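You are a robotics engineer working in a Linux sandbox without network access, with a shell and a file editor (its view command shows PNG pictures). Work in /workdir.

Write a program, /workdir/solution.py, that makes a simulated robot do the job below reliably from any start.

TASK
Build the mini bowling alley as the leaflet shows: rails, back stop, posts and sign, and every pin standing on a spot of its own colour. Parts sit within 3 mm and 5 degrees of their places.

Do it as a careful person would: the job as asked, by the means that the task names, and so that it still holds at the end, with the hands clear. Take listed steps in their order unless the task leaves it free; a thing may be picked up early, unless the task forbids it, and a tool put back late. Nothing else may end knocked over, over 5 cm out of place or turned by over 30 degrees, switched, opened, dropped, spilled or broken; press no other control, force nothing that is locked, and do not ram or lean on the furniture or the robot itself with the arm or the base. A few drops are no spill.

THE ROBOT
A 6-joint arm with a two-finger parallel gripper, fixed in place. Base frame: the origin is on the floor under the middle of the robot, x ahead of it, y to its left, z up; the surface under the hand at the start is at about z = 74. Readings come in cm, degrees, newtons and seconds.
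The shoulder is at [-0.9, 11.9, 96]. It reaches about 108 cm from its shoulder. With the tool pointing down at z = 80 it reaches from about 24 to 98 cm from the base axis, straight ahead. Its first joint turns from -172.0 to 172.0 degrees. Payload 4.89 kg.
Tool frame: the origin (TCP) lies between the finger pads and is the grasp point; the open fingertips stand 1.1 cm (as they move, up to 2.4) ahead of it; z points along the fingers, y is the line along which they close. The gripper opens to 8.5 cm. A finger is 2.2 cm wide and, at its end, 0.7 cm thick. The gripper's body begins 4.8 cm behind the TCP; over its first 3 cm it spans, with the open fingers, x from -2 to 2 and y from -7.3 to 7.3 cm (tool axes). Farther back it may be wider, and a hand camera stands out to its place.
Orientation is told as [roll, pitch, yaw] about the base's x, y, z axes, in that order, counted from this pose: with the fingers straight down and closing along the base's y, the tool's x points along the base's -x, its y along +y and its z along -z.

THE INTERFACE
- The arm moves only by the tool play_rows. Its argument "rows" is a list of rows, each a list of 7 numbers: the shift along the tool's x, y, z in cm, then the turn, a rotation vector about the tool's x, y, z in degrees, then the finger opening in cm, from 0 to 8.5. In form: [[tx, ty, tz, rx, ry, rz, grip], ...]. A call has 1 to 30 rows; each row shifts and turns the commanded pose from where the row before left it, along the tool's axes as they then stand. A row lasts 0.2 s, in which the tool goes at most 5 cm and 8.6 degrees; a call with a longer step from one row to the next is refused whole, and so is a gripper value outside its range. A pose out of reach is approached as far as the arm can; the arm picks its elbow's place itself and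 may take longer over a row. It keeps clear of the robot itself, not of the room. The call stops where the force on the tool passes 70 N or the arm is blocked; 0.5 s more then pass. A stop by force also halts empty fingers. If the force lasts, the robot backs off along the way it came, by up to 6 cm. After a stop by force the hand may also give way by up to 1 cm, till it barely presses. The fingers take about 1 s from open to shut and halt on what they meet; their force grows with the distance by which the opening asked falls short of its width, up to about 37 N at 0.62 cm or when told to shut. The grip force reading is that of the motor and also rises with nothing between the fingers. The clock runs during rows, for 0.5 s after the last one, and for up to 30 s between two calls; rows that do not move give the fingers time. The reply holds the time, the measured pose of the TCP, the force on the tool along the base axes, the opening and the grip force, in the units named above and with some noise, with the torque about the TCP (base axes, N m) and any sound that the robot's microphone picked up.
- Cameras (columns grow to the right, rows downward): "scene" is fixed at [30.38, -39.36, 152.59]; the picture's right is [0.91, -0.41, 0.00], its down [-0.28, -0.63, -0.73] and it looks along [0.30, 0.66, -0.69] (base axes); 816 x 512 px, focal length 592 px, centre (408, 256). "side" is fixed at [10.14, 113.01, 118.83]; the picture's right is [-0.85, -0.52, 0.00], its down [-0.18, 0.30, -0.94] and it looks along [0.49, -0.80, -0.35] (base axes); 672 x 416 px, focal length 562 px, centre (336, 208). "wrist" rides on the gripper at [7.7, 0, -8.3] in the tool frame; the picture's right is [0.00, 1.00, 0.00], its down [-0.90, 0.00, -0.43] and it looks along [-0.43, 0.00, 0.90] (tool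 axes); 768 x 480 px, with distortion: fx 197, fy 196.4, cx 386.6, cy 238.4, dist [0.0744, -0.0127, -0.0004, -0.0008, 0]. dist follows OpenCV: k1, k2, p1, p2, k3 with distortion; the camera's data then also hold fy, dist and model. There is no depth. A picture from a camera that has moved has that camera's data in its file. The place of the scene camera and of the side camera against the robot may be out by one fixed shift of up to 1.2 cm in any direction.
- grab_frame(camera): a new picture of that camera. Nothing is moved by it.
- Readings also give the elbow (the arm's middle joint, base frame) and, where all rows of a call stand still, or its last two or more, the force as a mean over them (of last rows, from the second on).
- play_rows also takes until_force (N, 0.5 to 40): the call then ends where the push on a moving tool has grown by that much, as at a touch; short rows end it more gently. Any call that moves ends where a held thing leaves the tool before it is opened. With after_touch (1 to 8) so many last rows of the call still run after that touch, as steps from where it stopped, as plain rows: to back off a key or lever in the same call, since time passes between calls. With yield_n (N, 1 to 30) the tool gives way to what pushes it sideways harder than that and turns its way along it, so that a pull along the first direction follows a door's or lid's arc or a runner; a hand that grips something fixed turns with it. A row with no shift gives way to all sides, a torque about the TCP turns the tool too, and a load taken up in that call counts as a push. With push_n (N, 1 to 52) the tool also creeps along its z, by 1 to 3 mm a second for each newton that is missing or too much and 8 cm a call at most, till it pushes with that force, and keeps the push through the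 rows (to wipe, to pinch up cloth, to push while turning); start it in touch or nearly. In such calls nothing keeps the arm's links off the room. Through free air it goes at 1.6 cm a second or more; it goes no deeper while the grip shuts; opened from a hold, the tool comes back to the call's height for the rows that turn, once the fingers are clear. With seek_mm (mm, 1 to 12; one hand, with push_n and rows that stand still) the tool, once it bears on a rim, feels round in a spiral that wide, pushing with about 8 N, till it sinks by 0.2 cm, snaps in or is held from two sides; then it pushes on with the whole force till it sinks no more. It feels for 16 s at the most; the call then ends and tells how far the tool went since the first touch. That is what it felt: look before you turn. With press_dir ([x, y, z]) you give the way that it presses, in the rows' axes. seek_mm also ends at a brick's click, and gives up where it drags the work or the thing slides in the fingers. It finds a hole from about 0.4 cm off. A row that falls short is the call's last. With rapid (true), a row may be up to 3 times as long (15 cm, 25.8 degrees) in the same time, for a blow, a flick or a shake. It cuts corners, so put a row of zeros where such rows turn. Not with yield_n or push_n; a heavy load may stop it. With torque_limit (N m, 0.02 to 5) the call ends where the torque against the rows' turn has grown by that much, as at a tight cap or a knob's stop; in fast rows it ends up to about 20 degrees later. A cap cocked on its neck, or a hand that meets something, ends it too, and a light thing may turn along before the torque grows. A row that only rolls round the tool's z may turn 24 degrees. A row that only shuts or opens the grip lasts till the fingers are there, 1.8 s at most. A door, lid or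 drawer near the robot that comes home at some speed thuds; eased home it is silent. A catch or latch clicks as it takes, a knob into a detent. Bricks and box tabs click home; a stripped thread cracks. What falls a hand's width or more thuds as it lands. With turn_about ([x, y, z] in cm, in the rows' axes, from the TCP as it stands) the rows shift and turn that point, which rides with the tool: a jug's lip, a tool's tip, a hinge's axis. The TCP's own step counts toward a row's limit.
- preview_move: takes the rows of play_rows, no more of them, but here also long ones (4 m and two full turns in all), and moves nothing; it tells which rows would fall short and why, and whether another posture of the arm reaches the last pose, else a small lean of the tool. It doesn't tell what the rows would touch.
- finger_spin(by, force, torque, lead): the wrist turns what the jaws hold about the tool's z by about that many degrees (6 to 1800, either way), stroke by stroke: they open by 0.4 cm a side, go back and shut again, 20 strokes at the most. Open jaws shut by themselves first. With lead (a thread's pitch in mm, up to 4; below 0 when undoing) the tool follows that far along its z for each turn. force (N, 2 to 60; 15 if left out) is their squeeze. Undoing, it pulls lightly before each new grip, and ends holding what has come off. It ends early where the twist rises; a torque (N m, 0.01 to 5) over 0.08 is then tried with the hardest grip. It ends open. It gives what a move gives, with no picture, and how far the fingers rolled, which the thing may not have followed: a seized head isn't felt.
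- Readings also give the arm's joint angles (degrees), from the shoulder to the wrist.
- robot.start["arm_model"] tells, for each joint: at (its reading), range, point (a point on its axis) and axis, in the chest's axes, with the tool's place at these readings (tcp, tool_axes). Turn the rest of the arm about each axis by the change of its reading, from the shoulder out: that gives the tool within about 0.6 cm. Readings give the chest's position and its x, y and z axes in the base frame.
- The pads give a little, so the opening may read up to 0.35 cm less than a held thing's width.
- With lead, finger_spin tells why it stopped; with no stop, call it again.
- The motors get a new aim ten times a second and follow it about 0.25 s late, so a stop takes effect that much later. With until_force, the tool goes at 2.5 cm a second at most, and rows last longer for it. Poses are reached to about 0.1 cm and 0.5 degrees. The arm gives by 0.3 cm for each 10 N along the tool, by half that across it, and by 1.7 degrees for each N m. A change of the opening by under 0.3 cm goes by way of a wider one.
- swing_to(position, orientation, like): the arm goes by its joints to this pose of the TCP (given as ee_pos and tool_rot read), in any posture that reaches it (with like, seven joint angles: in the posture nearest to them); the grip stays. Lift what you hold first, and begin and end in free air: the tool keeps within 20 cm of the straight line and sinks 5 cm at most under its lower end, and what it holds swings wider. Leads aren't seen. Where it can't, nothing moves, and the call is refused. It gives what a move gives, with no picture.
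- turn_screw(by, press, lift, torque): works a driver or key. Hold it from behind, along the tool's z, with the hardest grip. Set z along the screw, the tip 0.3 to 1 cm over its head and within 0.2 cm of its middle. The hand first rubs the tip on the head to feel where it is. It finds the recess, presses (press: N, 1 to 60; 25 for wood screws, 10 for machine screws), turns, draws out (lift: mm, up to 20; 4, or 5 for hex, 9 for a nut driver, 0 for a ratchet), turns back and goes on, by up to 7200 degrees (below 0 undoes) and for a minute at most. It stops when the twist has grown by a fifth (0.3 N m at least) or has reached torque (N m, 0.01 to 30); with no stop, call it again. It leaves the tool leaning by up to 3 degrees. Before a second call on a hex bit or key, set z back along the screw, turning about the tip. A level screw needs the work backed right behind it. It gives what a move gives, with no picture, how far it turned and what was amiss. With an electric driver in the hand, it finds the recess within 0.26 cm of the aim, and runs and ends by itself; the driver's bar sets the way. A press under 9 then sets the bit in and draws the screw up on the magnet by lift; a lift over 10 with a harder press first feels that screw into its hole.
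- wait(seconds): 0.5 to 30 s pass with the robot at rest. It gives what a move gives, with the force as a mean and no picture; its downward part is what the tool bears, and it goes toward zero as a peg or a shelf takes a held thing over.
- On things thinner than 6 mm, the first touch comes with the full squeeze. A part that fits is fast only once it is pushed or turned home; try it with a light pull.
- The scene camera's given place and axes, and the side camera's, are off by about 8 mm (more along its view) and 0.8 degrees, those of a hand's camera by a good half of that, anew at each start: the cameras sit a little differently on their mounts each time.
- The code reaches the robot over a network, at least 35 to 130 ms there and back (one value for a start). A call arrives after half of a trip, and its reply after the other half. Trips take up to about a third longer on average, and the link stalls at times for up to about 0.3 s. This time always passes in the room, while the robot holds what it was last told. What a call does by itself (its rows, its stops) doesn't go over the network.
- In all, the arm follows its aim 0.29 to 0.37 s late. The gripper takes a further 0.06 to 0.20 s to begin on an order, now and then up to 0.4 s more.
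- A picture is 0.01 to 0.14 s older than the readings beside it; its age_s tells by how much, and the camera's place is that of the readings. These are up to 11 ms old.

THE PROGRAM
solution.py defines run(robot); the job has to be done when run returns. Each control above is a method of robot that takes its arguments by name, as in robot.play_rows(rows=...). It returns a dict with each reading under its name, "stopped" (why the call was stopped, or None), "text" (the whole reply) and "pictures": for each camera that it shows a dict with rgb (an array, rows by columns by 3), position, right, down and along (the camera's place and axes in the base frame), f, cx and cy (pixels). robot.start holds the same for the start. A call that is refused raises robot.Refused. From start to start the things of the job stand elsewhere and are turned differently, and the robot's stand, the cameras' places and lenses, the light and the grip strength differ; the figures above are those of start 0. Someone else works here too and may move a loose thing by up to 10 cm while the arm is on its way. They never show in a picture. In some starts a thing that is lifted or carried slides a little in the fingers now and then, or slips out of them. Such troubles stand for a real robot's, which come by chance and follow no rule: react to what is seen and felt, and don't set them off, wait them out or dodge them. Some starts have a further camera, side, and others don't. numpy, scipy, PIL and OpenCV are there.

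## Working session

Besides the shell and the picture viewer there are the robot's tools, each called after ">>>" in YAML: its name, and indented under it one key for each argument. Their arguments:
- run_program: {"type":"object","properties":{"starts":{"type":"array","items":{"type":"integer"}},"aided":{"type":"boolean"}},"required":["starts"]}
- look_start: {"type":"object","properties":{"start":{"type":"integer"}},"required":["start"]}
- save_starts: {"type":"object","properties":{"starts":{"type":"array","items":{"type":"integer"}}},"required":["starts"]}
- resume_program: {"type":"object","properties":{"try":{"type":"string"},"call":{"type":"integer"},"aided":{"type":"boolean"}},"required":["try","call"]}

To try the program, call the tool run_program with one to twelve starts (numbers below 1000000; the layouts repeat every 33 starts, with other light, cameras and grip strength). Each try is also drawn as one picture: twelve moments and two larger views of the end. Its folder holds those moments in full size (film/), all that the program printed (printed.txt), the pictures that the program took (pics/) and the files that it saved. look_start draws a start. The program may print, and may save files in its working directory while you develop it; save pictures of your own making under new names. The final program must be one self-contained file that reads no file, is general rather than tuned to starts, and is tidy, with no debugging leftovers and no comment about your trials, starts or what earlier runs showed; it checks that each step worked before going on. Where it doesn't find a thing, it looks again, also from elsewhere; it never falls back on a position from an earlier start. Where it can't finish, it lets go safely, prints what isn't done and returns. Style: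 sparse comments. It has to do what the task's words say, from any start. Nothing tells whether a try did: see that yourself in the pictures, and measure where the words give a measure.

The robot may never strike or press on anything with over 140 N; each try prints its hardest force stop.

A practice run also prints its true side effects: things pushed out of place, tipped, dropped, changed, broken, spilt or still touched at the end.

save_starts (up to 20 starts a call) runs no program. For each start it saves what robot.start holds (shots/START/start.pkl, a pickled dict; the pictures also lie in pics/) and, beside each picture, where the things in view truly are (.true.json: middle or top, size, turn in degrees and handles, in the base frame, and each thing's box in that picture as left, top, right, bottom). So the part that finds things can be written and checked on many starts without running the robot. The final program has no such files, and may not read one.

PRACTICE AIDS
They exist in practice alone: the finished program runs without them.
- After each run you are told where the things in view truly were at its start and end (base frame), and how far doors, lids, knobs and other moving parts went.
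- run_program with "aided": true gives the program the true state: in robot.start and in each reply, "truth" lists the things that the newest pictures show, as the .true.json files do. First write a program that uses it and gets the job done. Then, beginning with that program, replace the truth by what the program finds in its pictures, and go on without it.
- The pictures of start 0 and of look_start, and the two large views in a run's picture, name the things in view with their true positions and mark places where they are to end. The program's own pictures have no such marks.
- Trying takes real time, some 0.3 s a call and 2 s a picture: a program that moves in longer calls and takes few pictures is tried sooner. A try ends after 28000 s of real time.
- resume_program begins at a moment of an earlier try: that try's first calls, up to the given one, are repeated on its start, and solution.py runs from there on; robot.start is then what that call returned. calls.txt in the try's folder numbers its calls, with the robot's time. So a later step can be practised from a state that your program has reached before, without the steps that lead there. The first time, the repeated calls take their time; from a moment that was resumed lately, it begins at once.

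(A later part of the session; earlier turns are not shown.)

View /workdir/v/sc0.png

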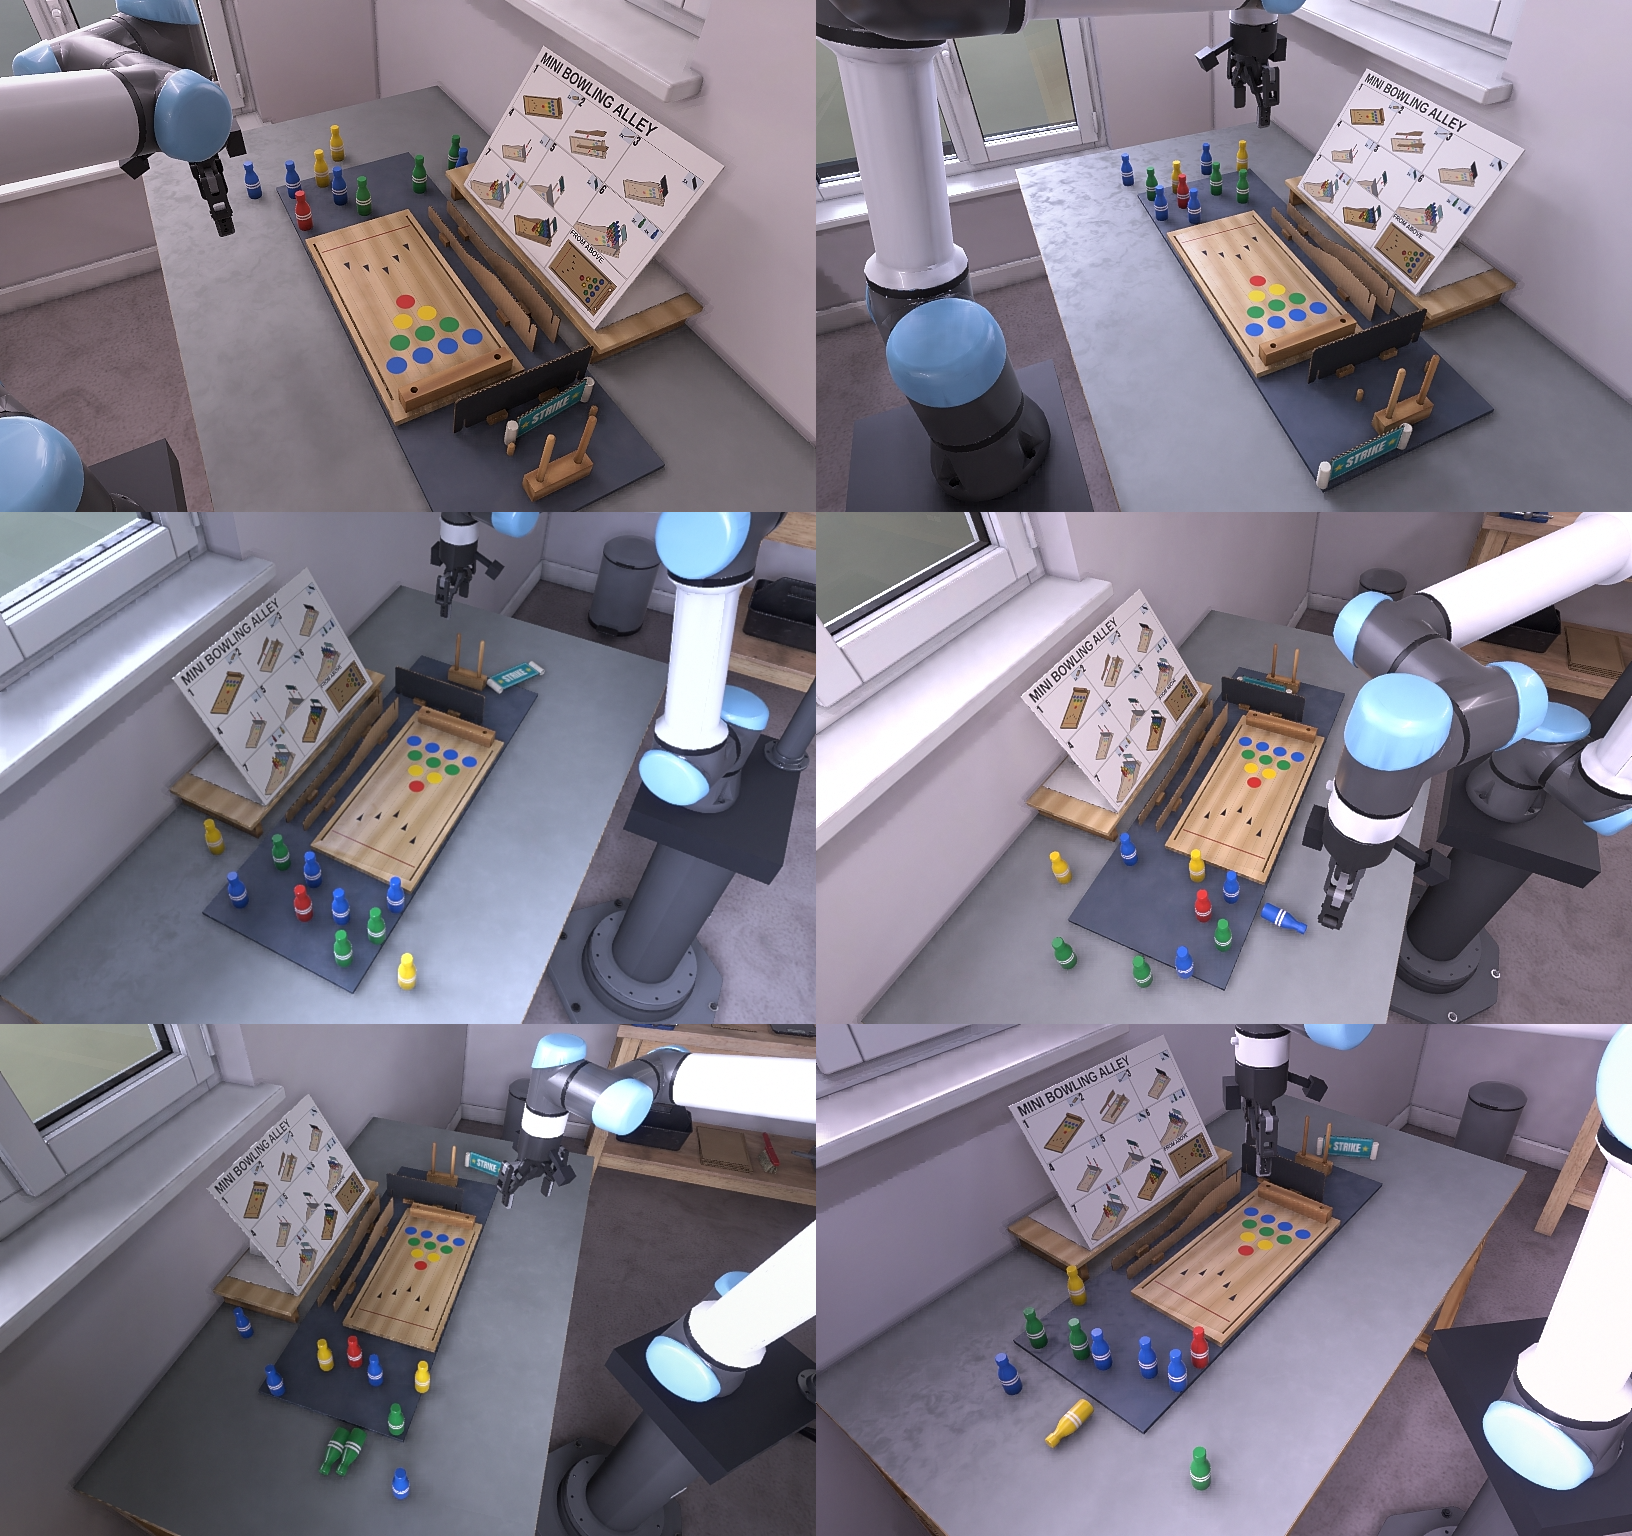

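```bash
cd /workdir; cat > tab2.py <<'E'
import json,pickle,glob
for s in range(33):
    st=pickle.load(open(f'shots/{s}/start.pkl','rb'))
    things={}
    for c in st['pictures']:
        d=json.load(open(f'shots/{s}/pics/000_{c}.true.json'))
        for t in d['things']:
            things[(t['name'],tuple(t['centre']))]=t
    for t in things.values():
        if t['tilt']!=0 : print(s,{k:v for k,v in t.items() if k!='box'})
E
python3 tab2.py
python3 -c "
import cv2,numpy as np
for k,r in (('a',range(6,18)),('b',range(18,33))):
    ims=[cv2.resize(cv2.imread(f'shots/{s}/pics/000_scene.png'),(612,384),interpolation=cv2.INTER_AREA) for s in r]
    for i,s in zip(ims,r): cv2.putText(i,str(s),(10,30),0,1,(0,255,255),2)
    cv2.imwrite(f'v/sc{k}.png',np.vstack([np.hstack(ims[i:i+3]) for i in range(0,len(ims),3)]))
"
```

```text
2 {'name': 'strike sign', 'centre': [53.6, -20.1, 75.3], 'size': [15.6, 1.6, 5.5], 'yaw': 64.0, 'tilt': 90, 'foot_top_z': [73.9, 76.6]}
3 {'name': 'blue bottle pin', 'centre': [40.6, 43.4, 75.5], 'size': [3.0, 2.9, 8.5], 'yaw': -95.0, 'tilt': 90, 'foot_top_z': [73.4, 77.5]}
4 {'name': 'green bottle pin', 'centre': [21.2, 70.0, 75.5], 'size': [3.0, 2.9, 8.5], 'yaw': 43.0, 'tilt': 90, 'foot_top_z': [73.7, 77.3]}
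4 {'name': 'green bottle pin', 'centre': [22.6, 72.8, 75.5], 'size': [3.0, 2.9, 8.5], 'yaw': -137.0, 'tilt': 90, 'foot_top_z': [73.5, 77.5]}
5 {'name': 'yellow bottle pin', 'centre': [78.7, -14.8, 75.5], 'size': [3.0, 2.9, 8.5], 'yaw': -42.0, 'tilt': 90, 'foot_top_z': [73.6, 77.4]}
7 {'name': 'blue bottle pin', 'centre': [40.6, 58.3, 75.5], 'size': [3.0, 2.9, 8.5], 'yaw': 88.0, 'tilt': 90, 'foot_top_z': [73.5, 77.4]}
8 {'name': 'yellow bottle pin', 'centre': [70.2, 73.3, 75.5], 'size': [3.0, 2.9, 8.5], 'yaw': 177.0, 'tilt': 90, 'foot_top_z': [73.5, 77.4]}
8 {'name': 'green bottle pin', 'centre': [46.8, 75.5, 75.5], 'size': [3.0, 2.9, 8.5], 'yaw': 2.0, 'tilt': 90, 'foot_top_z': [73.5, 77.4]}
9 {'name': 'strike sign', 'centre': [54.4, -30.5, 77.3], 'size': [15.6, 1.6, 5.5], 'yaw': 40.0, 'tilt': 11, 'foot_top_z': [73.9, 80.6]}
9 {'name': 'yellow bottle pin', 'centre': [48.7, 63.8, 75.5], 'size': [3.0, 2.9, 8.5], 'yaw': -143.0, 'tilt': 90, 'foot_top_z': [73.4, 77.5]}
9 {'name': 'blue bottle pin', 'centre': [51.4, 70.2, 75.5], 'size': [3.0, 2.9, 8.5], 'yaw': -16.0, 'tilt': 90, 'foot_top_z': [73.4, 77.6]}
10 {'name': 'yellow bottle pin', 'centre': [40.6, 14.9, 75.5], 'size': [3.0, 2.9, 8.5], 'yaw': 88.0, 'tilt': 90, 'foot_top_z': [73.4, 77.5]}
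10 {'name': 'green bottle pin', 'centre': [82.0, 25.5, 75.5], 'size': [3.0, 2.9, 8.5], 'yaw': -178.0, 'tilt': 90, 'foot_top_z': [73.6, 77.4]}
12 {'name': 'strike sign', 'centre': [61.3, -27.2, 77.3], 'size': [15.6, 1.6, 5.5], 'yaw': 112.0, 'tilt': 4, 'foot_top_z': [74.0, 80.5]}
13 {'name': 'green bottle pin', 'centre': [73.1, -24.6, 75.5], 'size': [3.0, 2.9, 8.5], 'yaw': 131.0, 'tilt': 90, 'foot_top_z': [73.4, 77.6]}
15 {'name': 'blue bottle pin', 'centre': [83.6, 45.0, 75.5], 'size': [3.0, 2.9, 8.5], 'yaw': 63.0, 'tilt': 90, 'foot_top_z': [73.5, 77.4]}
17 {'name': 'blue bottle pin', 'centre': [51.2, 69.5, 75.5], 'size': [3.0, 2.9, 8.5], 'yaw': 1.0, 'tilt': 90, 'foot_top_z': [73.7, 77.3]}
19 {'name': 'blue bottle pin', 'centre': [49.6, 63.6, 75.5], 'size': [3.0, 2.9, 8.5], 'yaw': -176.0, 'tilt': 90, 'foot_top_z': [73.7, 77.3]}
20 {'name': 'green bottle pin', 'centre': [88.2, 49.9, 75.5], 'size': [3.0, 2.9, 8.5], 'yaw': 85.0, 'tilt': 90, 'foot_top_z': [73.5, 77.4]}
24 {'name': 'yellow bottle pin', 'centre': [83.8, 58.6, 75.5], 'size': [3.0, 2.9, 8.5], 'yaw': -90.0, 'tilt': 90, 'foot_top_z': [73.4, 77.5]}
25 {'name': 'green bottle pin', 'centre': [92.9, 52.3, 75.5], 'size': [3.0, 2.9, 8.5], 'yaw': 88.0, 'tilt': 90, 'foot_top_z': [73.5, 77.4]}
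25 {'name': 'blue bottle pin', 'centre': [51.7, 57.8, 75.5], 'size': [3.0, 2.9, 8.5], 'yaw': 90.0, 'tilt': 90, 'foot_top_z': [73.4, 77.6]}
27 {'name': 'yellow bottle pin', 'centre': [43.8, 70.5, 75.5], 'size': [3.0, 2.9, 8.5], 'yaw': 0.0, 'tilt': 90, 'foot_top_z': [73.5, 77.5]}
27 {'name': 'blue bottle pin', 'centre': [56.1, 69.7, 75.5], 'size': [3.0, 2.9, 8.5], 'yaw': 176.0, 'tilt': 90, 'foot_top_z': [74.0, 77.0]}
28 {'name': 'green bottle pin', 'centre': [57.1, 69.1, 75.5], 'size': [3.0, 2.9, 8.5], 'yaw': -5.0, 'tilt': 90, 'foot_top_z': [73.5, 77.4]}
30 {'name': 'blue bottle pin', 'centre': [46.3, 42.7, 75.5], 'size': [3.0, 2.9, 8.5], 'yaw': 92.0, 'tilt': 90, 'foot_top_z': [73.5, 77.4]}
31 {'name': 'green bottle pin', 'centre': [40.3, 40.3, 75.5], 'size': [3.0, 2.9, 8.5], 'yaw': 90.0, 'tilt': 90, 'foot_top_z': [73.7, 77.3]}
31 {'name': 'blue bottle pin', 'centre': [77.8, 65.8, 75.5], 'size': [3.0, 2.9, 8.5], 'yaw': 179.0, 'tilt': 90, 'foot_top_z': [73.5, 77.4]}
```

View /workdir/v/sca.png

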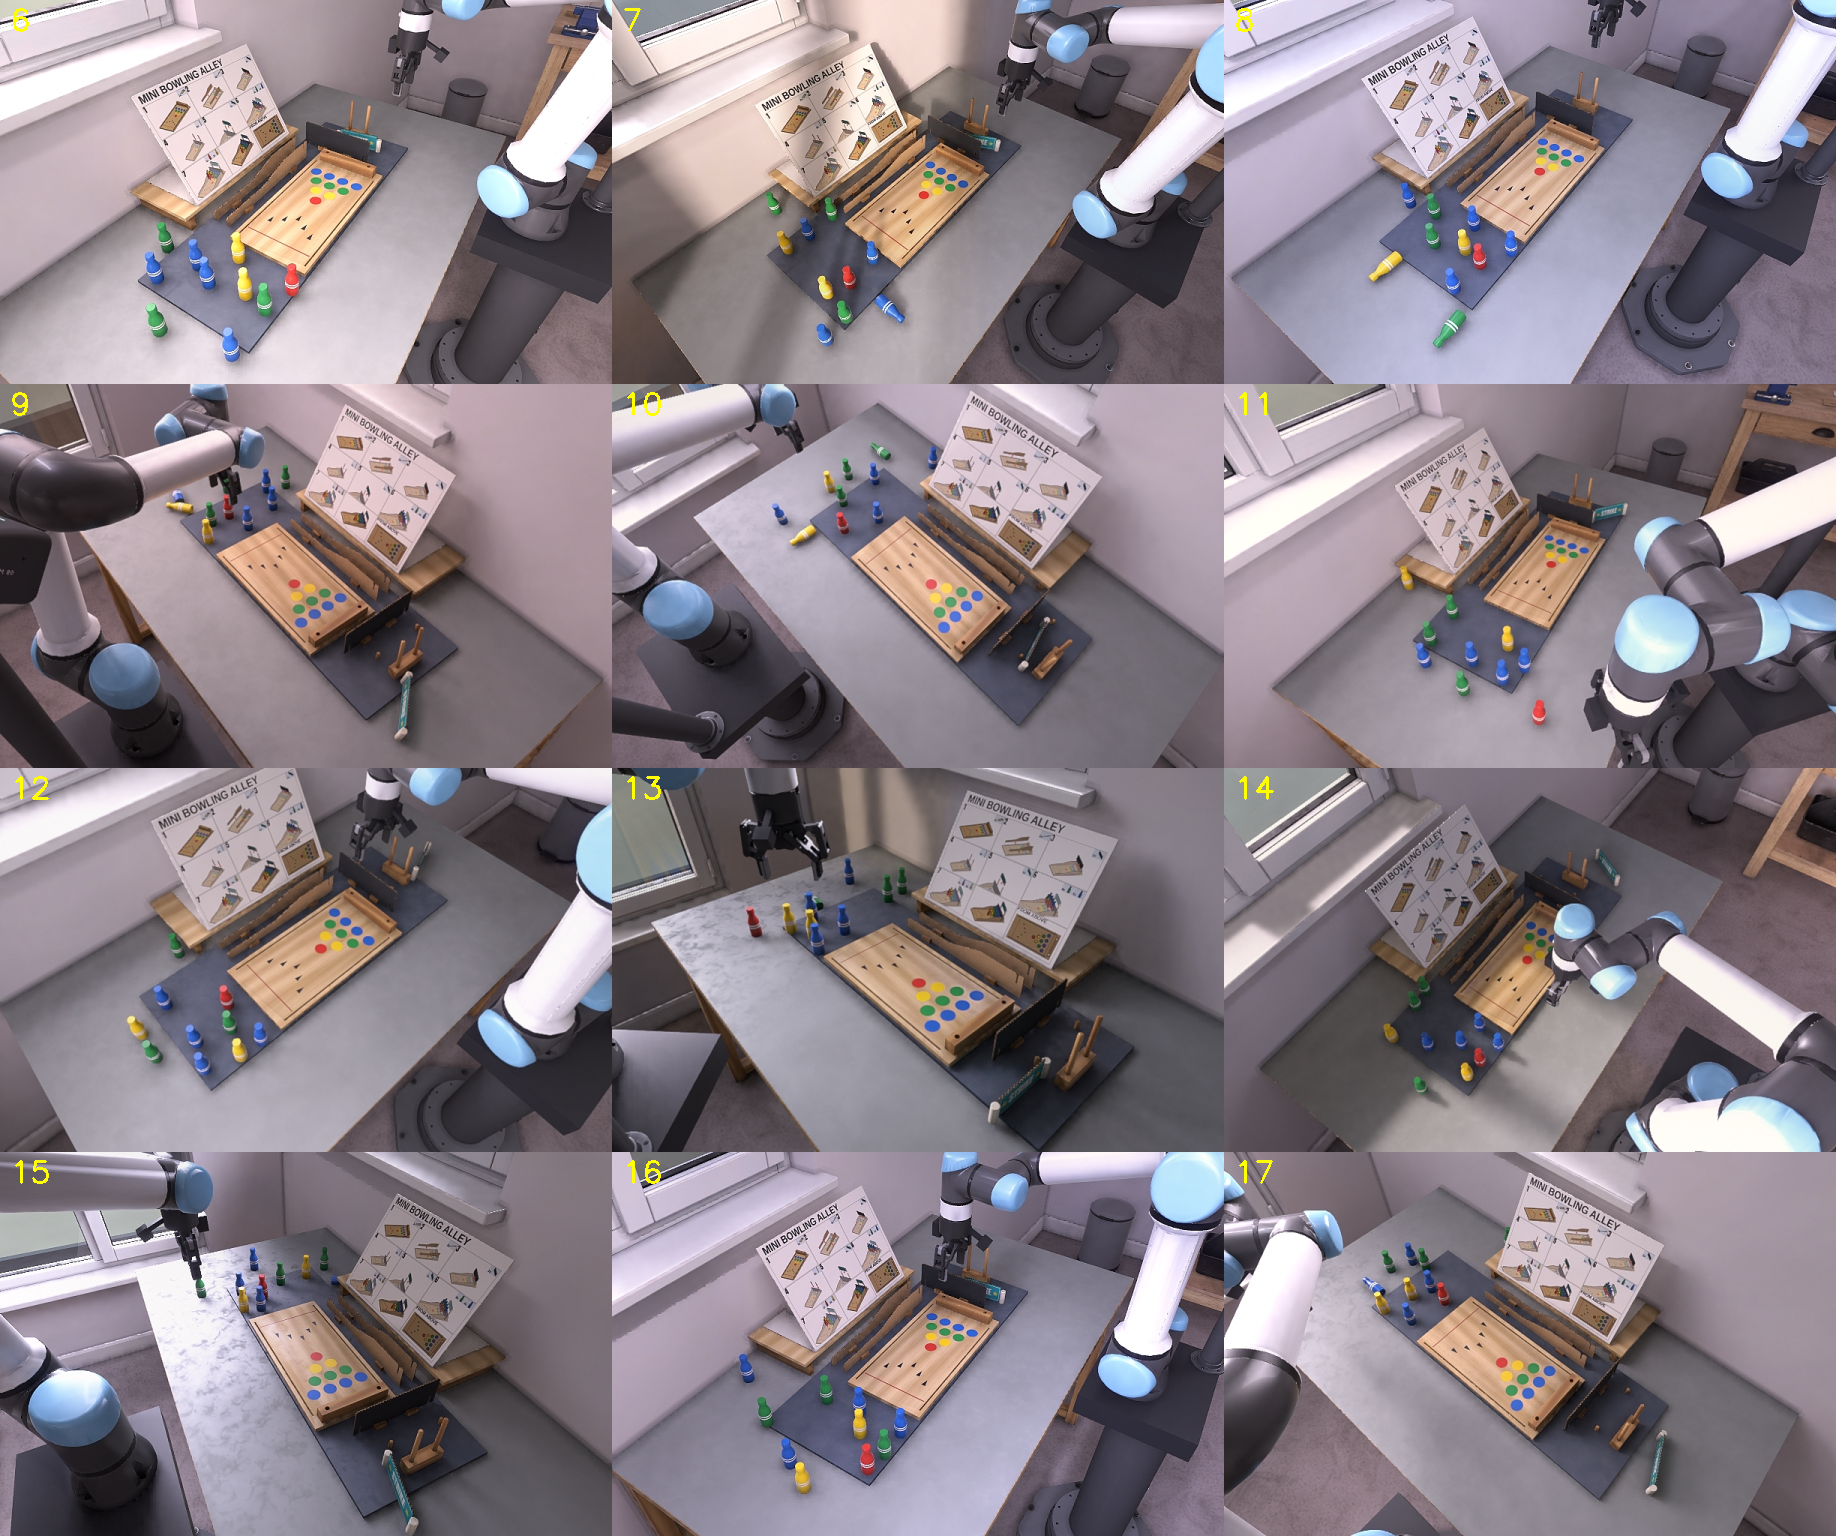

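View /workdir/v/scb.png

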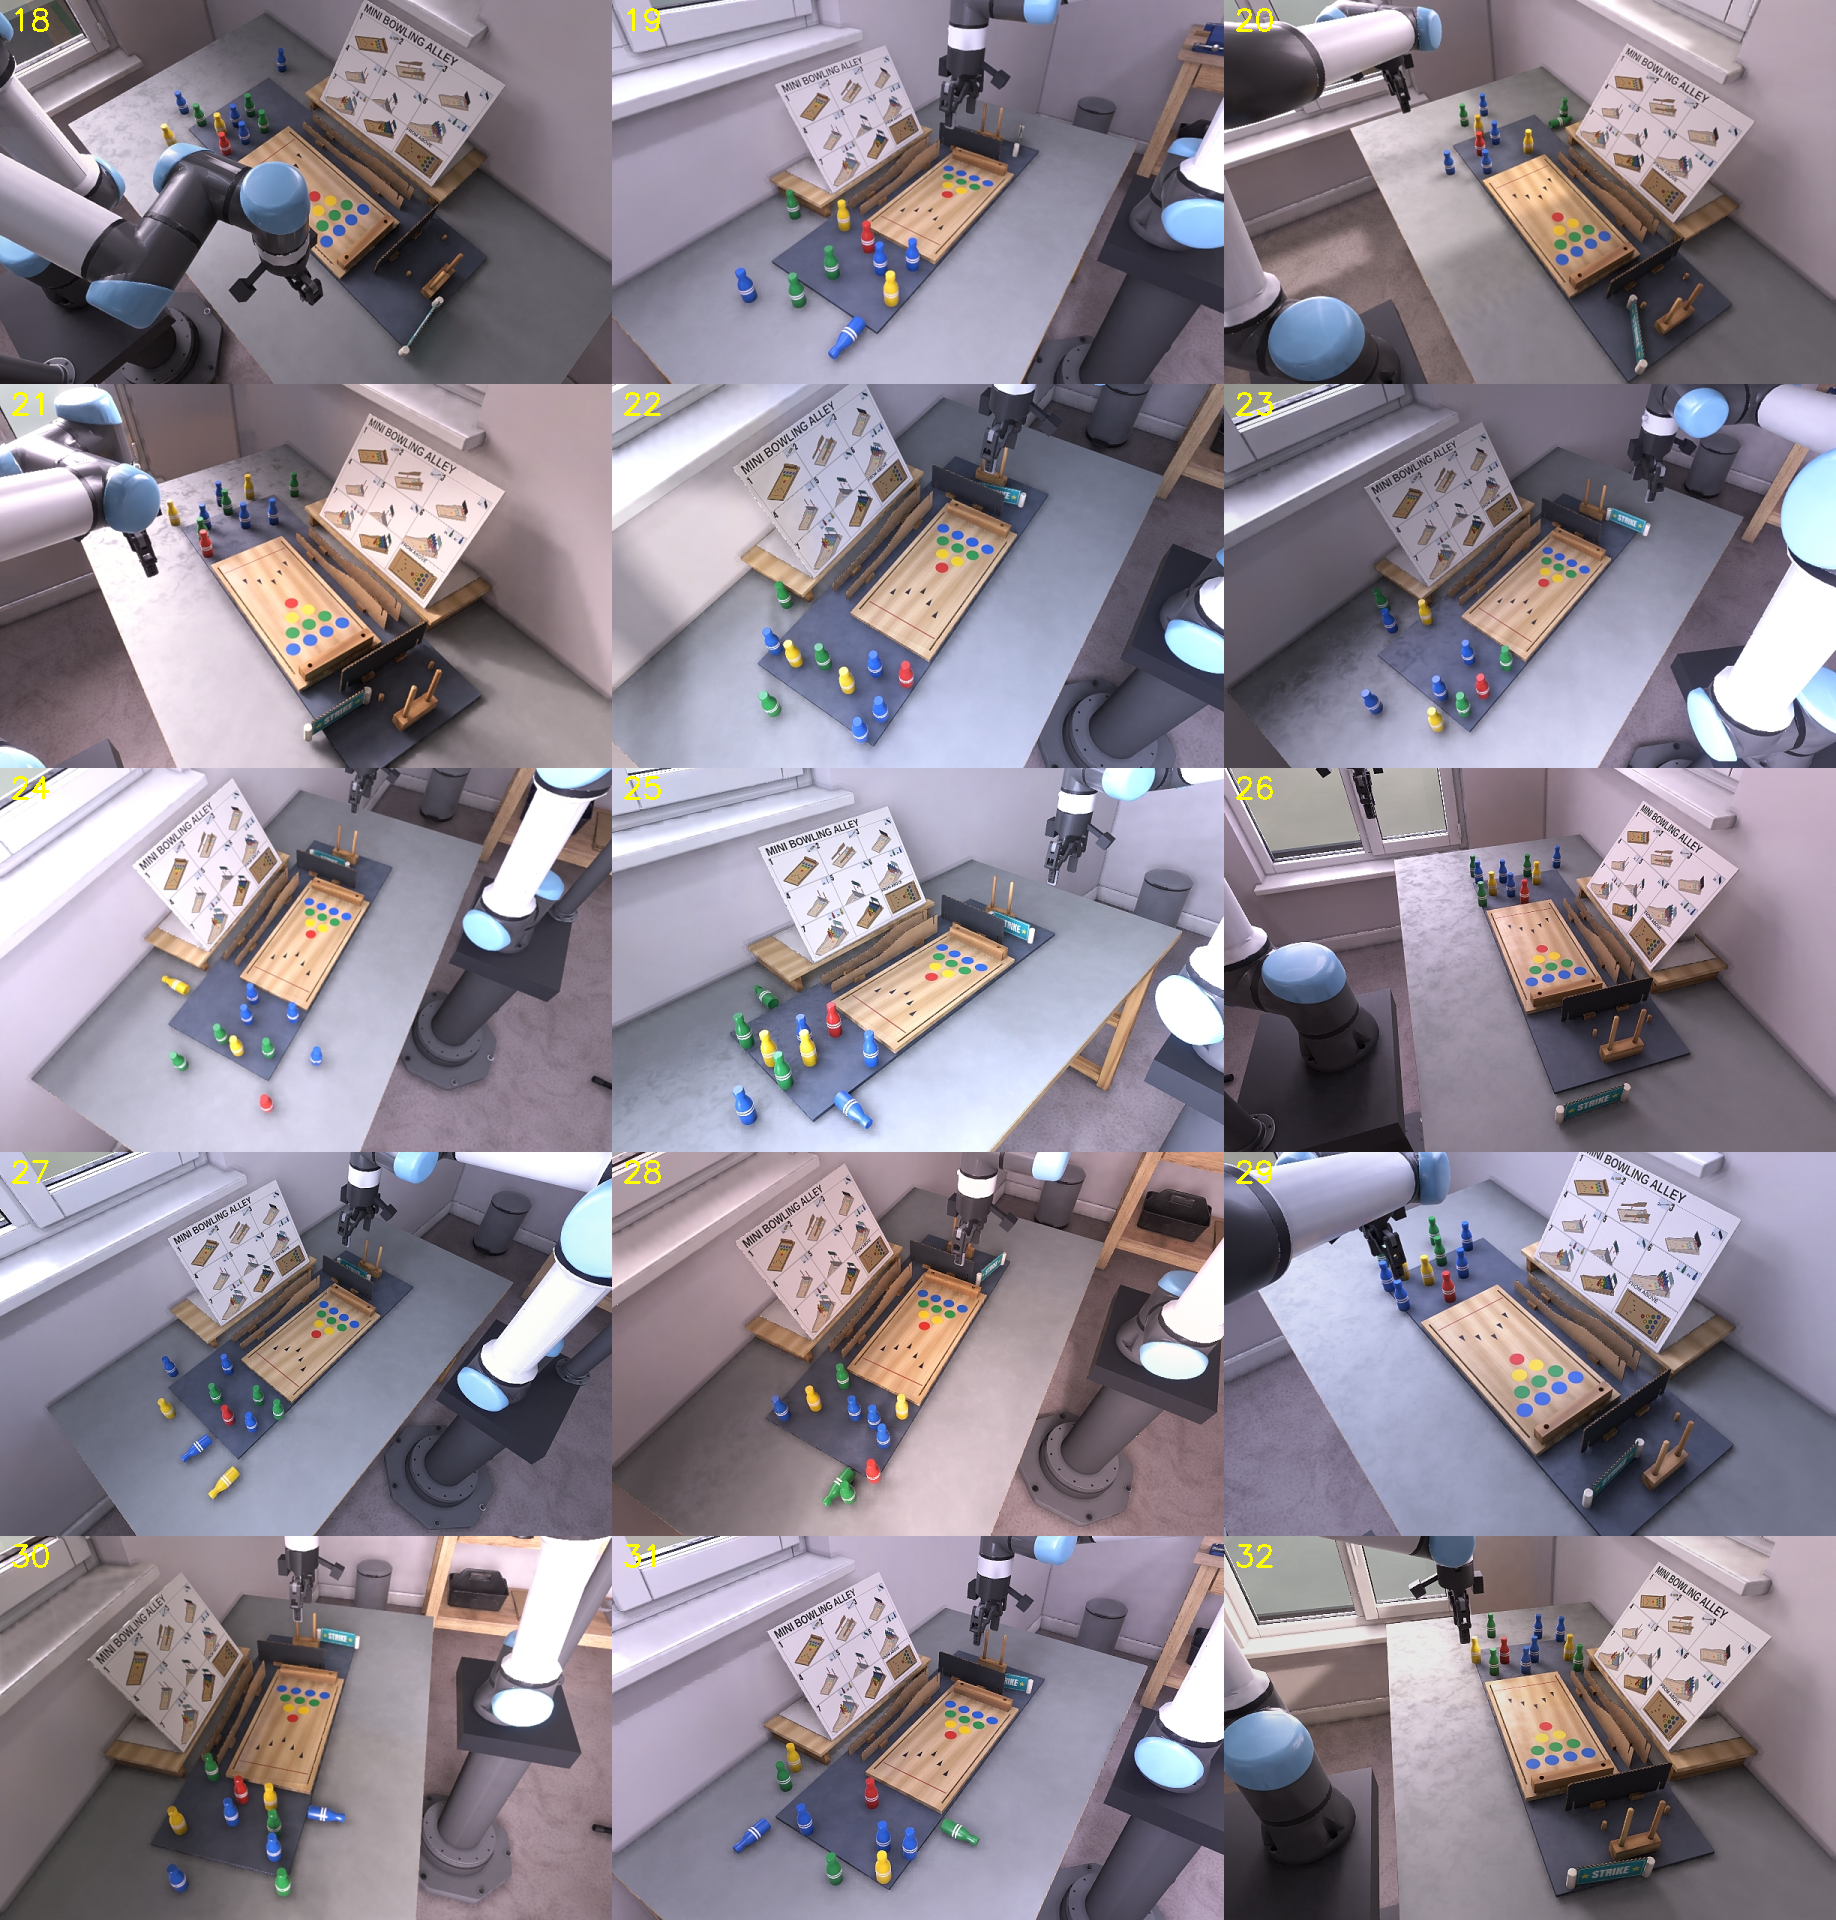

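```bash
cd /workdir; cat > tri.py <<'E'
import json,numpy as np
def ray(c,u,v):
    d=np.array(c['along'])+np.array(c['right'])*(u-c['cx'])/c['f']+np.array(c['down'])*(v-c['cy'])/c['f']
    return np.array(c['position']),d/np.linalg.norm(d)
def tri(rs):
    A=sum(np.eye(3)-np.outer(d,d) for p,d in rs); b=sum((np.eye(3)-np.outer(d,d))@p for p,d in rs)
    return np.linalg.solve(A,b)
a=json.load(open('shots/0/pics/000_scene.json'));b=json.load(open('shots/0/pics/000_side.json'))
for p,q in [((543,46),(133,66)),((725,167),(277,55)),((465,178),(188,228)),((405,301),(374,233))]:
    print(tri([ray(a,*p),ray(b,*q)]))
def pl(c,u,v,z):
    p,d=ray(c,u,v); return p+d*(z-p[2])/d[2]
for n,u,v,z in [('leaf br',594,329,78),('mat',665,465,74.9),('mat',277,187,74.9),('mat',408,153,74.9),('board',303,240,76.5),('board',407,209,76.5),('board',397,418,76.5),('shelf',702,305,78),('shelf',597,353,78),('shelf',446,170,78),('table',440,87,74),('sill',700,85,110)]:
    print(n,pl(a,u,v,z))
E
python3 tri.py
python3 -c "
import cv2
im=cv2.imread('shots/0/pics/000_scene.png')
cv2.imwrite('v/a.png',cv2.resize(im[30:512,290:740],None,fx=3,fy=3,interpolation=cv2.INTER_CUBIC))"
```

```text
[ 94.30033208  44.6724292  107.1404629 ]
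[ 94.78747397   2.75011295 106.46456486]
[81.85999017 47.33640604 79.85469   ]
[57.18311334 23.66968312 76.15940656]
leaf br [83.02773958  4.65490954 78.        ]
mat [ 79.24378722 -17.50567382  74.9       ]
mat [46.69728497 67.23899758 74.9       ]
mat [78.11552665 67.67737038 74.9       ]
board [46.51979396 46.43843522 76.5       ]
board [68.64678363 46.9468244  76.5       ]
board [47.76656752  3.54289743 76.5       ]
shelf [102.85511499   1.51430489  78.        ]
shelf [80.48398899  0.50401017 78.        ]
shelf [81.05093621 54.06254675 78.        ]
table [100.00131437  95.03011278  74.        ]
sill [104.14839991  18.0847804  110.        ]
```

View /workdir/v/a.png

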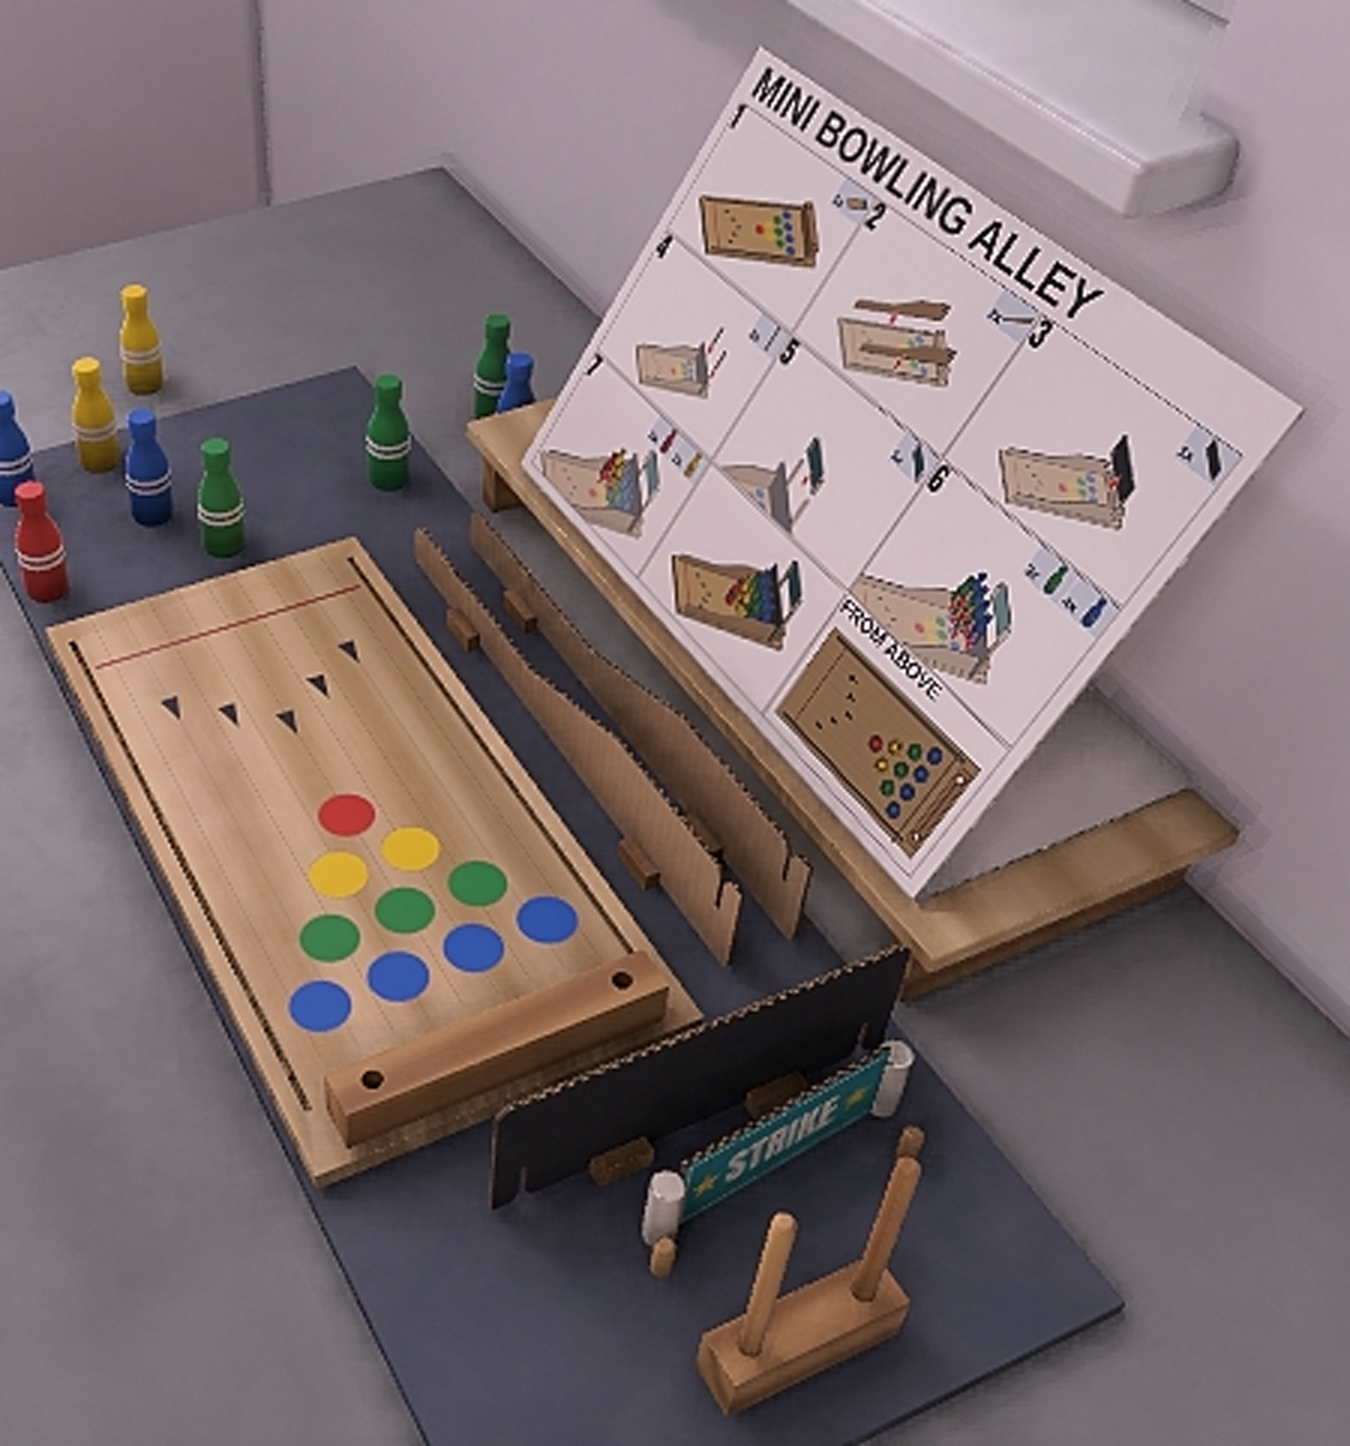

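```bash
cd /workdir; mkdir -p src; cat > src/lib0.py <<'E'
import numpy as np, pickle, cv2
from scipy.spatial.transform import Rotation as Rot
R0=np.diag([-1.,1.,-1.])
def rpy2R(a): return Rot.from_euler('xyz',a,degrees=True).as_matrix()@R0
def ori(yaw=0,pitch=0,roll=0): return rpy2R([roll,pitch,yaw])
class Arm:
    def __init__(s,robot):
        s.r=robot; s.take(robot.start); s.grip=s.last['opening'] if s.last['opening']<8.4 else 8.5; s.log=[]
    def take(s,rep):
        s.last=rep; s.p=np.array(rep['ee_pos'],float); s.R=rpy2R(rep['tool_rot']); return rep
    def rows(s,way,step=3.0,turn=7.0,grip=None):
        if grip is not None: s.grip=grip
        p,R=s.p,s.R; rows=[]
        for q,Q in way:
            q=np.array(q,float); Q=R if Q is None else Q
            rv=Rot.from_matrix(R.T@Q).as_rotvec()
            n=int(max(1,np.ceil(np.linalg.norm(q-p)/step),np.ceil(np.degrees(np.linalg.norm(rv))/turn)))
            for i in range(n):
                Ri=R@Rot.from_rotvec(rv*i/n).as_matrix()
                rows.append([*map(float,Ri.T@(q-p)/n),*map(float,np.degrees(rv)/n),float(s.grip)])
            p,R=q,Q
        return rows
    def go(s,p,R=None,step=3.0,turn=7.0,grip=None,**kw):
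        rows=s.rows([(p,R)],step,turn,grip)
        for i in range(0,len(rows),30):
            rep=s.take(s.r.play_rows(rows=rows[i:i+30],**kw))
            if rep['stopped']: break
        return rep
    def show(s,tag=''):
        r=s.last
        print(tag,'t',r['time'],r['ee_pos'],r['tool_rot'],'F',r['ft_force'],'T',r['wrist_torque'],'op',r['opening'],r['gripper_force'],'q',r['joint angles'],r['stopped'],list(r.get('pictures',{})))
    def snap(s,tag,cam='wrist'):
        rep=s.r.grab_frame(camera=cam)
        s.log.append(dict(tag=tag,cam=cam,pic=rep['pictures'][cam],p=s.p,R=s.R,rep={k:v for k,v in rep.items() if k!='pictures'}))
        return rep
    def dump(s): pickle.dump(s.log,open('log.pkl','wb'))
E
cat > src/e1.py <<'E'
def run(robot):
    a=Arm(robot); a.show('start')
    print(a.go([55,30,102],ori())['text']); a.show()
    print(a.snap('first')['text'])
    R=ori(0,-55)
    n=np.array([0.917,0,-0.4])
    for (x,z) in [(92.,101.),(88.5,93.),(85.,85.)]:
        ys=[38,24,10] if z!=93 else [10,24,38]
        for y in ys:
            cam=np.array([x,y,z])-14.5*n
            a.go(cam-R@np.array([7.7,0,-8.3]),R); a.show('leaf')
            a.snap('leaf')
    a.go([62,20,100],R); a.go([62,20,100],ori())
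    for y in (8,22,38):
        for x in (56,66,76):
            a.go([x,y,88],ori()); a.show('top'); a.snap('top')
    a.snap('scene','scene'); a.snap('side','side')
    a.go([66,20,100],ori())
    for yaw in (0,-90,90):
        a.go([65,-6,100],ori(yaw)); a.go([65,-6,93],ori(yaw)); a.show('rear'); a.snap('rear'); a.snap('scene','scene'); a.snap('side','side'); a.go([65,-6,100])
    a.go([58,25,100],ori(0))
    a.dump()
E
cat src/lib0.py src/e1.py > solution.py
```

```text
(no output)
```

>>> run_program:
  starts: [0]
  aided: true

```text
start 0: the program ran to its end; ended at 65 s after 62 calls; force stops 0; side effects: none; picture: runs/004_start0/film.png
truly, at the start (base frame, cm): side rail middle [71.8, 26.0, 78.2], turned -90.0 degrees; side rail middle [76.0, 26.0, 78.2], turned -90.0 degrees; back stop middle [65.0, -0.5, 79.3], turned 0.0 degrees; dowel post middle [60.0, -12.5, 81.6], turned -90.0 degrees; dowel post middle [66.0, -12.5, 81.6], turned -90.0 degrees; strike sign middle [67.3, -4.2, 77.6], turned 6.0 degrees; red bottle pin middle [48.0, 53.3, 79.1], turned -6.0 degrees; yellow bottle pin middle [62.5, 74.8, 78.2], turned -15.0 degrees; yellow bottle pin middle [55.8, 65.5, 79.1], turned -90.0 degrees; green bottle pin middle [60.5, 52.5, 79.1], turned 59.0 degrees; green bottle pin middle [74.0, 54.4, 79.1], turned 80.0 degrees; green bottle pin middle [85.1, 59.3, 78.2], turned 179.0 degrees; blue bottle pin middle [41.3, 69.2, 78.2], turned -18.0 degrees; blue bottle pin middle [49.1, 64.3, 79.1], turned 152.0 degrees; blue bottle pin middle [84.1, 54.1, 78.2], turned 52.0 degrees; blue bottle pin middle [57.2, 57.9, 79.1], turned -145.0 degrees
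truly, at the end (base frame, cm): side rail middle [71.8, 26.0, 78.2], turned -90.0 degrees; side rail middle [76.0, 26.0, 78.2], turned -90.0 degrees; back stop middle [65.0, -0.5, 79.3], turned 0.0 degrees; dowel post middle [60.0, -12.5, 81.6], turned -90.0 degrees; dowel post middle [66.0, -12.5, 81.6], turned -90.0 degrees; strike sign middle [67.3, -4.2, 77.6], turned 6.0 degrees; red bottle pin middle [48.0, 53.3, 79.1], turned -6.0 degrees; yellow bottle pin middle [62.5, 74.8, 78.2], turned -15.0 degrees; yellow bottle pin middle [55.8, 65.5, 79.1], turned -90.0 degrees; green bottle pin middle [60.5, 52.5, 79.1], turned 59.0 degrees; green bottle pin middle [74.0, 54.4, 79.1], turned 80.0 degrees; green bottle pin middle [85.1, 59.3, 78.2], turned 179.0 degrees; blue bottle pin middle [41.3, 69.2, 78.2], turned -18.0 degrees; blue bottle pin middle [49.1, 64.3, 79.1], turned 152.0 degrees; blue bottle pin middle [84.1, 54.1, 78.2], turned 52.0 degrees; blue bottle pin middle [57.2, 57.9, 79.1], turned -145.0 degrees
[]
leaf t 14.9 [86.49, 38.03, 100.52] [0.1, -55.0, -0.2] F [0.1, -0.5, 1.2] T [-0.03, -0.04, -0.01] op 8.51 0.1 q [21.3, 45.4, 0.0, 74.2, 172.7, 107.3, 12.7] None []
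leaf t 16.3 [82.95, 37.94, 92.48] [0.4, -55.2, 0.2] F [0.3, -0.4, 0.0] T [-0.04, -0.01, 0.01] op 8.51 0.0 q [22.2, 48.3, 0.0, 83.2, 184.8, 107.5, 12.9] None []
leaf t 18.2 [82.66, 24.03, 92.16] [0.3, -55.2, -0.3] F [0.5, 0.1, 0.4] T [0.0, -0.01, 0.01] op 8.51 0.1 q [10.4, 42.4, 0.0, 96.6, 193.8, 98.4, 6.1] None []
leaf t 20.1 [83.1, 10.04, 92.46] [-0.7, -55.0, 0.5] F [0.1, -1.2, -0.5] T [0.05, 0.02, 0.01] op 8.51 0.1 q [-3.3, 38.9, 0.0, 103.1, 197.1, 87.6, -2.2] None []
top t 27.0 [55.82, 8.06, 88.12] [0.3, -0.3, 0.1] F [-0.3, 0.2, 0.6] T [0.02, 0.05, 0.01] op 8.51 0.0 q [-6.4, 11.7, 0.0, 118.6, 130.5, 89.6, -6.5] None []
top t 28.7 [66.2, 7.92, 87.81] [-0.3, 0.1, 0.1] F [-0.6, -0.4, 0.7] T [0.0, 0.01, 0.01] op 8.51 0.0 q [-5.1, 24.1, 0.0, 101.4, 125.4, 90.3, -5.2] None []
top t 30.4 [75.95, 8.03, 88.1] [0.1, 0.1, 0.1] F [0.7, -0.1, 0.0] T [-0.02, 0.02, 0.02] op 8.51 0.1 q [-4.5, 35.3, 0.0, 82.7, 117.8, 89.9, -4.6] None []
top t 33.0 [55.86, 22.24, 87.71] [0.0, -0.1, 0.1] F [0.2, 0.2, -0.7] T [-0.04, -0.03, 0.0] op 8.51 0.1 q [9.8, 17.1, 0.0, 112.1, 129.3, 90.0, 9.7] None []
top t 34.7 [66.1, 21.91, 88.13] [0.1, 0.2, -0.4] F [0.9, 0.2, 1.1] T [0.02, 0.0, 0.02] op 8.51 0.0 q [7.9, 27.6, 0.0, 95.3, 122.8, 89.9, 8.3] None []
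top t 36.4 [76.19, 21.95, 88.03] [-0.3, 0.0, 0.1] F [0.0, -0.4, 0.5] T [-0.03, 0.01, 0.0] op 8.51 0.1 q [6.9, 39.2, 0.0, 76.0, 115.2, 90.3, 6.9] None []
top t 39.2 [56.2, 37.8, 87.92] [0.1, -0.3, 0.0] F [-0.3, -0.8, 0.5] T [-0.02, 0.0, 0.02] op 8.51 0.1 q [24.7, 26.3, 0.0, 97.8, 124.5, 90.0, 24.7] None []
top t 40.9 [65.67, 38.22, 88.23] [0.0, 0.1, 0.0] F [-0.4, 0.0, 0.9] T [0.01, 0.02, 0.02] op 8.51 0.1 q [21.7, 35.7, 0.0, 81.7, 117.3, 89.9, 21.7] None []
top t 42.6 [76.2, 37.95, 87.9] [0.0, 0.1, 0.0] F [0.1, -0.5, -0.3] T [-0.01, 0.01, 0.0] op 8.51 0.0 q [18.7, 47.9, 0.0, 60.6, 108.3, 89.9, 18.7] None []
rear t 49.2 [65.11, -5.93, 92.83] [-0.4, 0.3, 0.0] F [0.4, 0.4, -0.3] T [0.02, 0.0, 0.01] op 8.51 0.0 q [-18.6, 18.9, 0.0, 100.3, 119.0, 90.5, -18.6] None []
rear t 55.6 [65.06, -5.92, 93.03] [0.3, -0.1, -90.2] F [-0.7, 0.4, -0.2] T [0.0, 0.0, -0.02] op 8.51 0.0 q [-18.8, 18.5, 0.0, 100.7, 119.5, 90.0, 71.4] None []
rear t 62.3 [64.97, -6.05, 99.94] [-0.5, -0.2, 165.7] F [0.5, 0.3, 0.0] T [0.02, -0.02, 0.0] op 8.51 0.2 q [-19.1, 14.7, 0.0, 94.5, 109.0, 89.5, 175.2] None []
```

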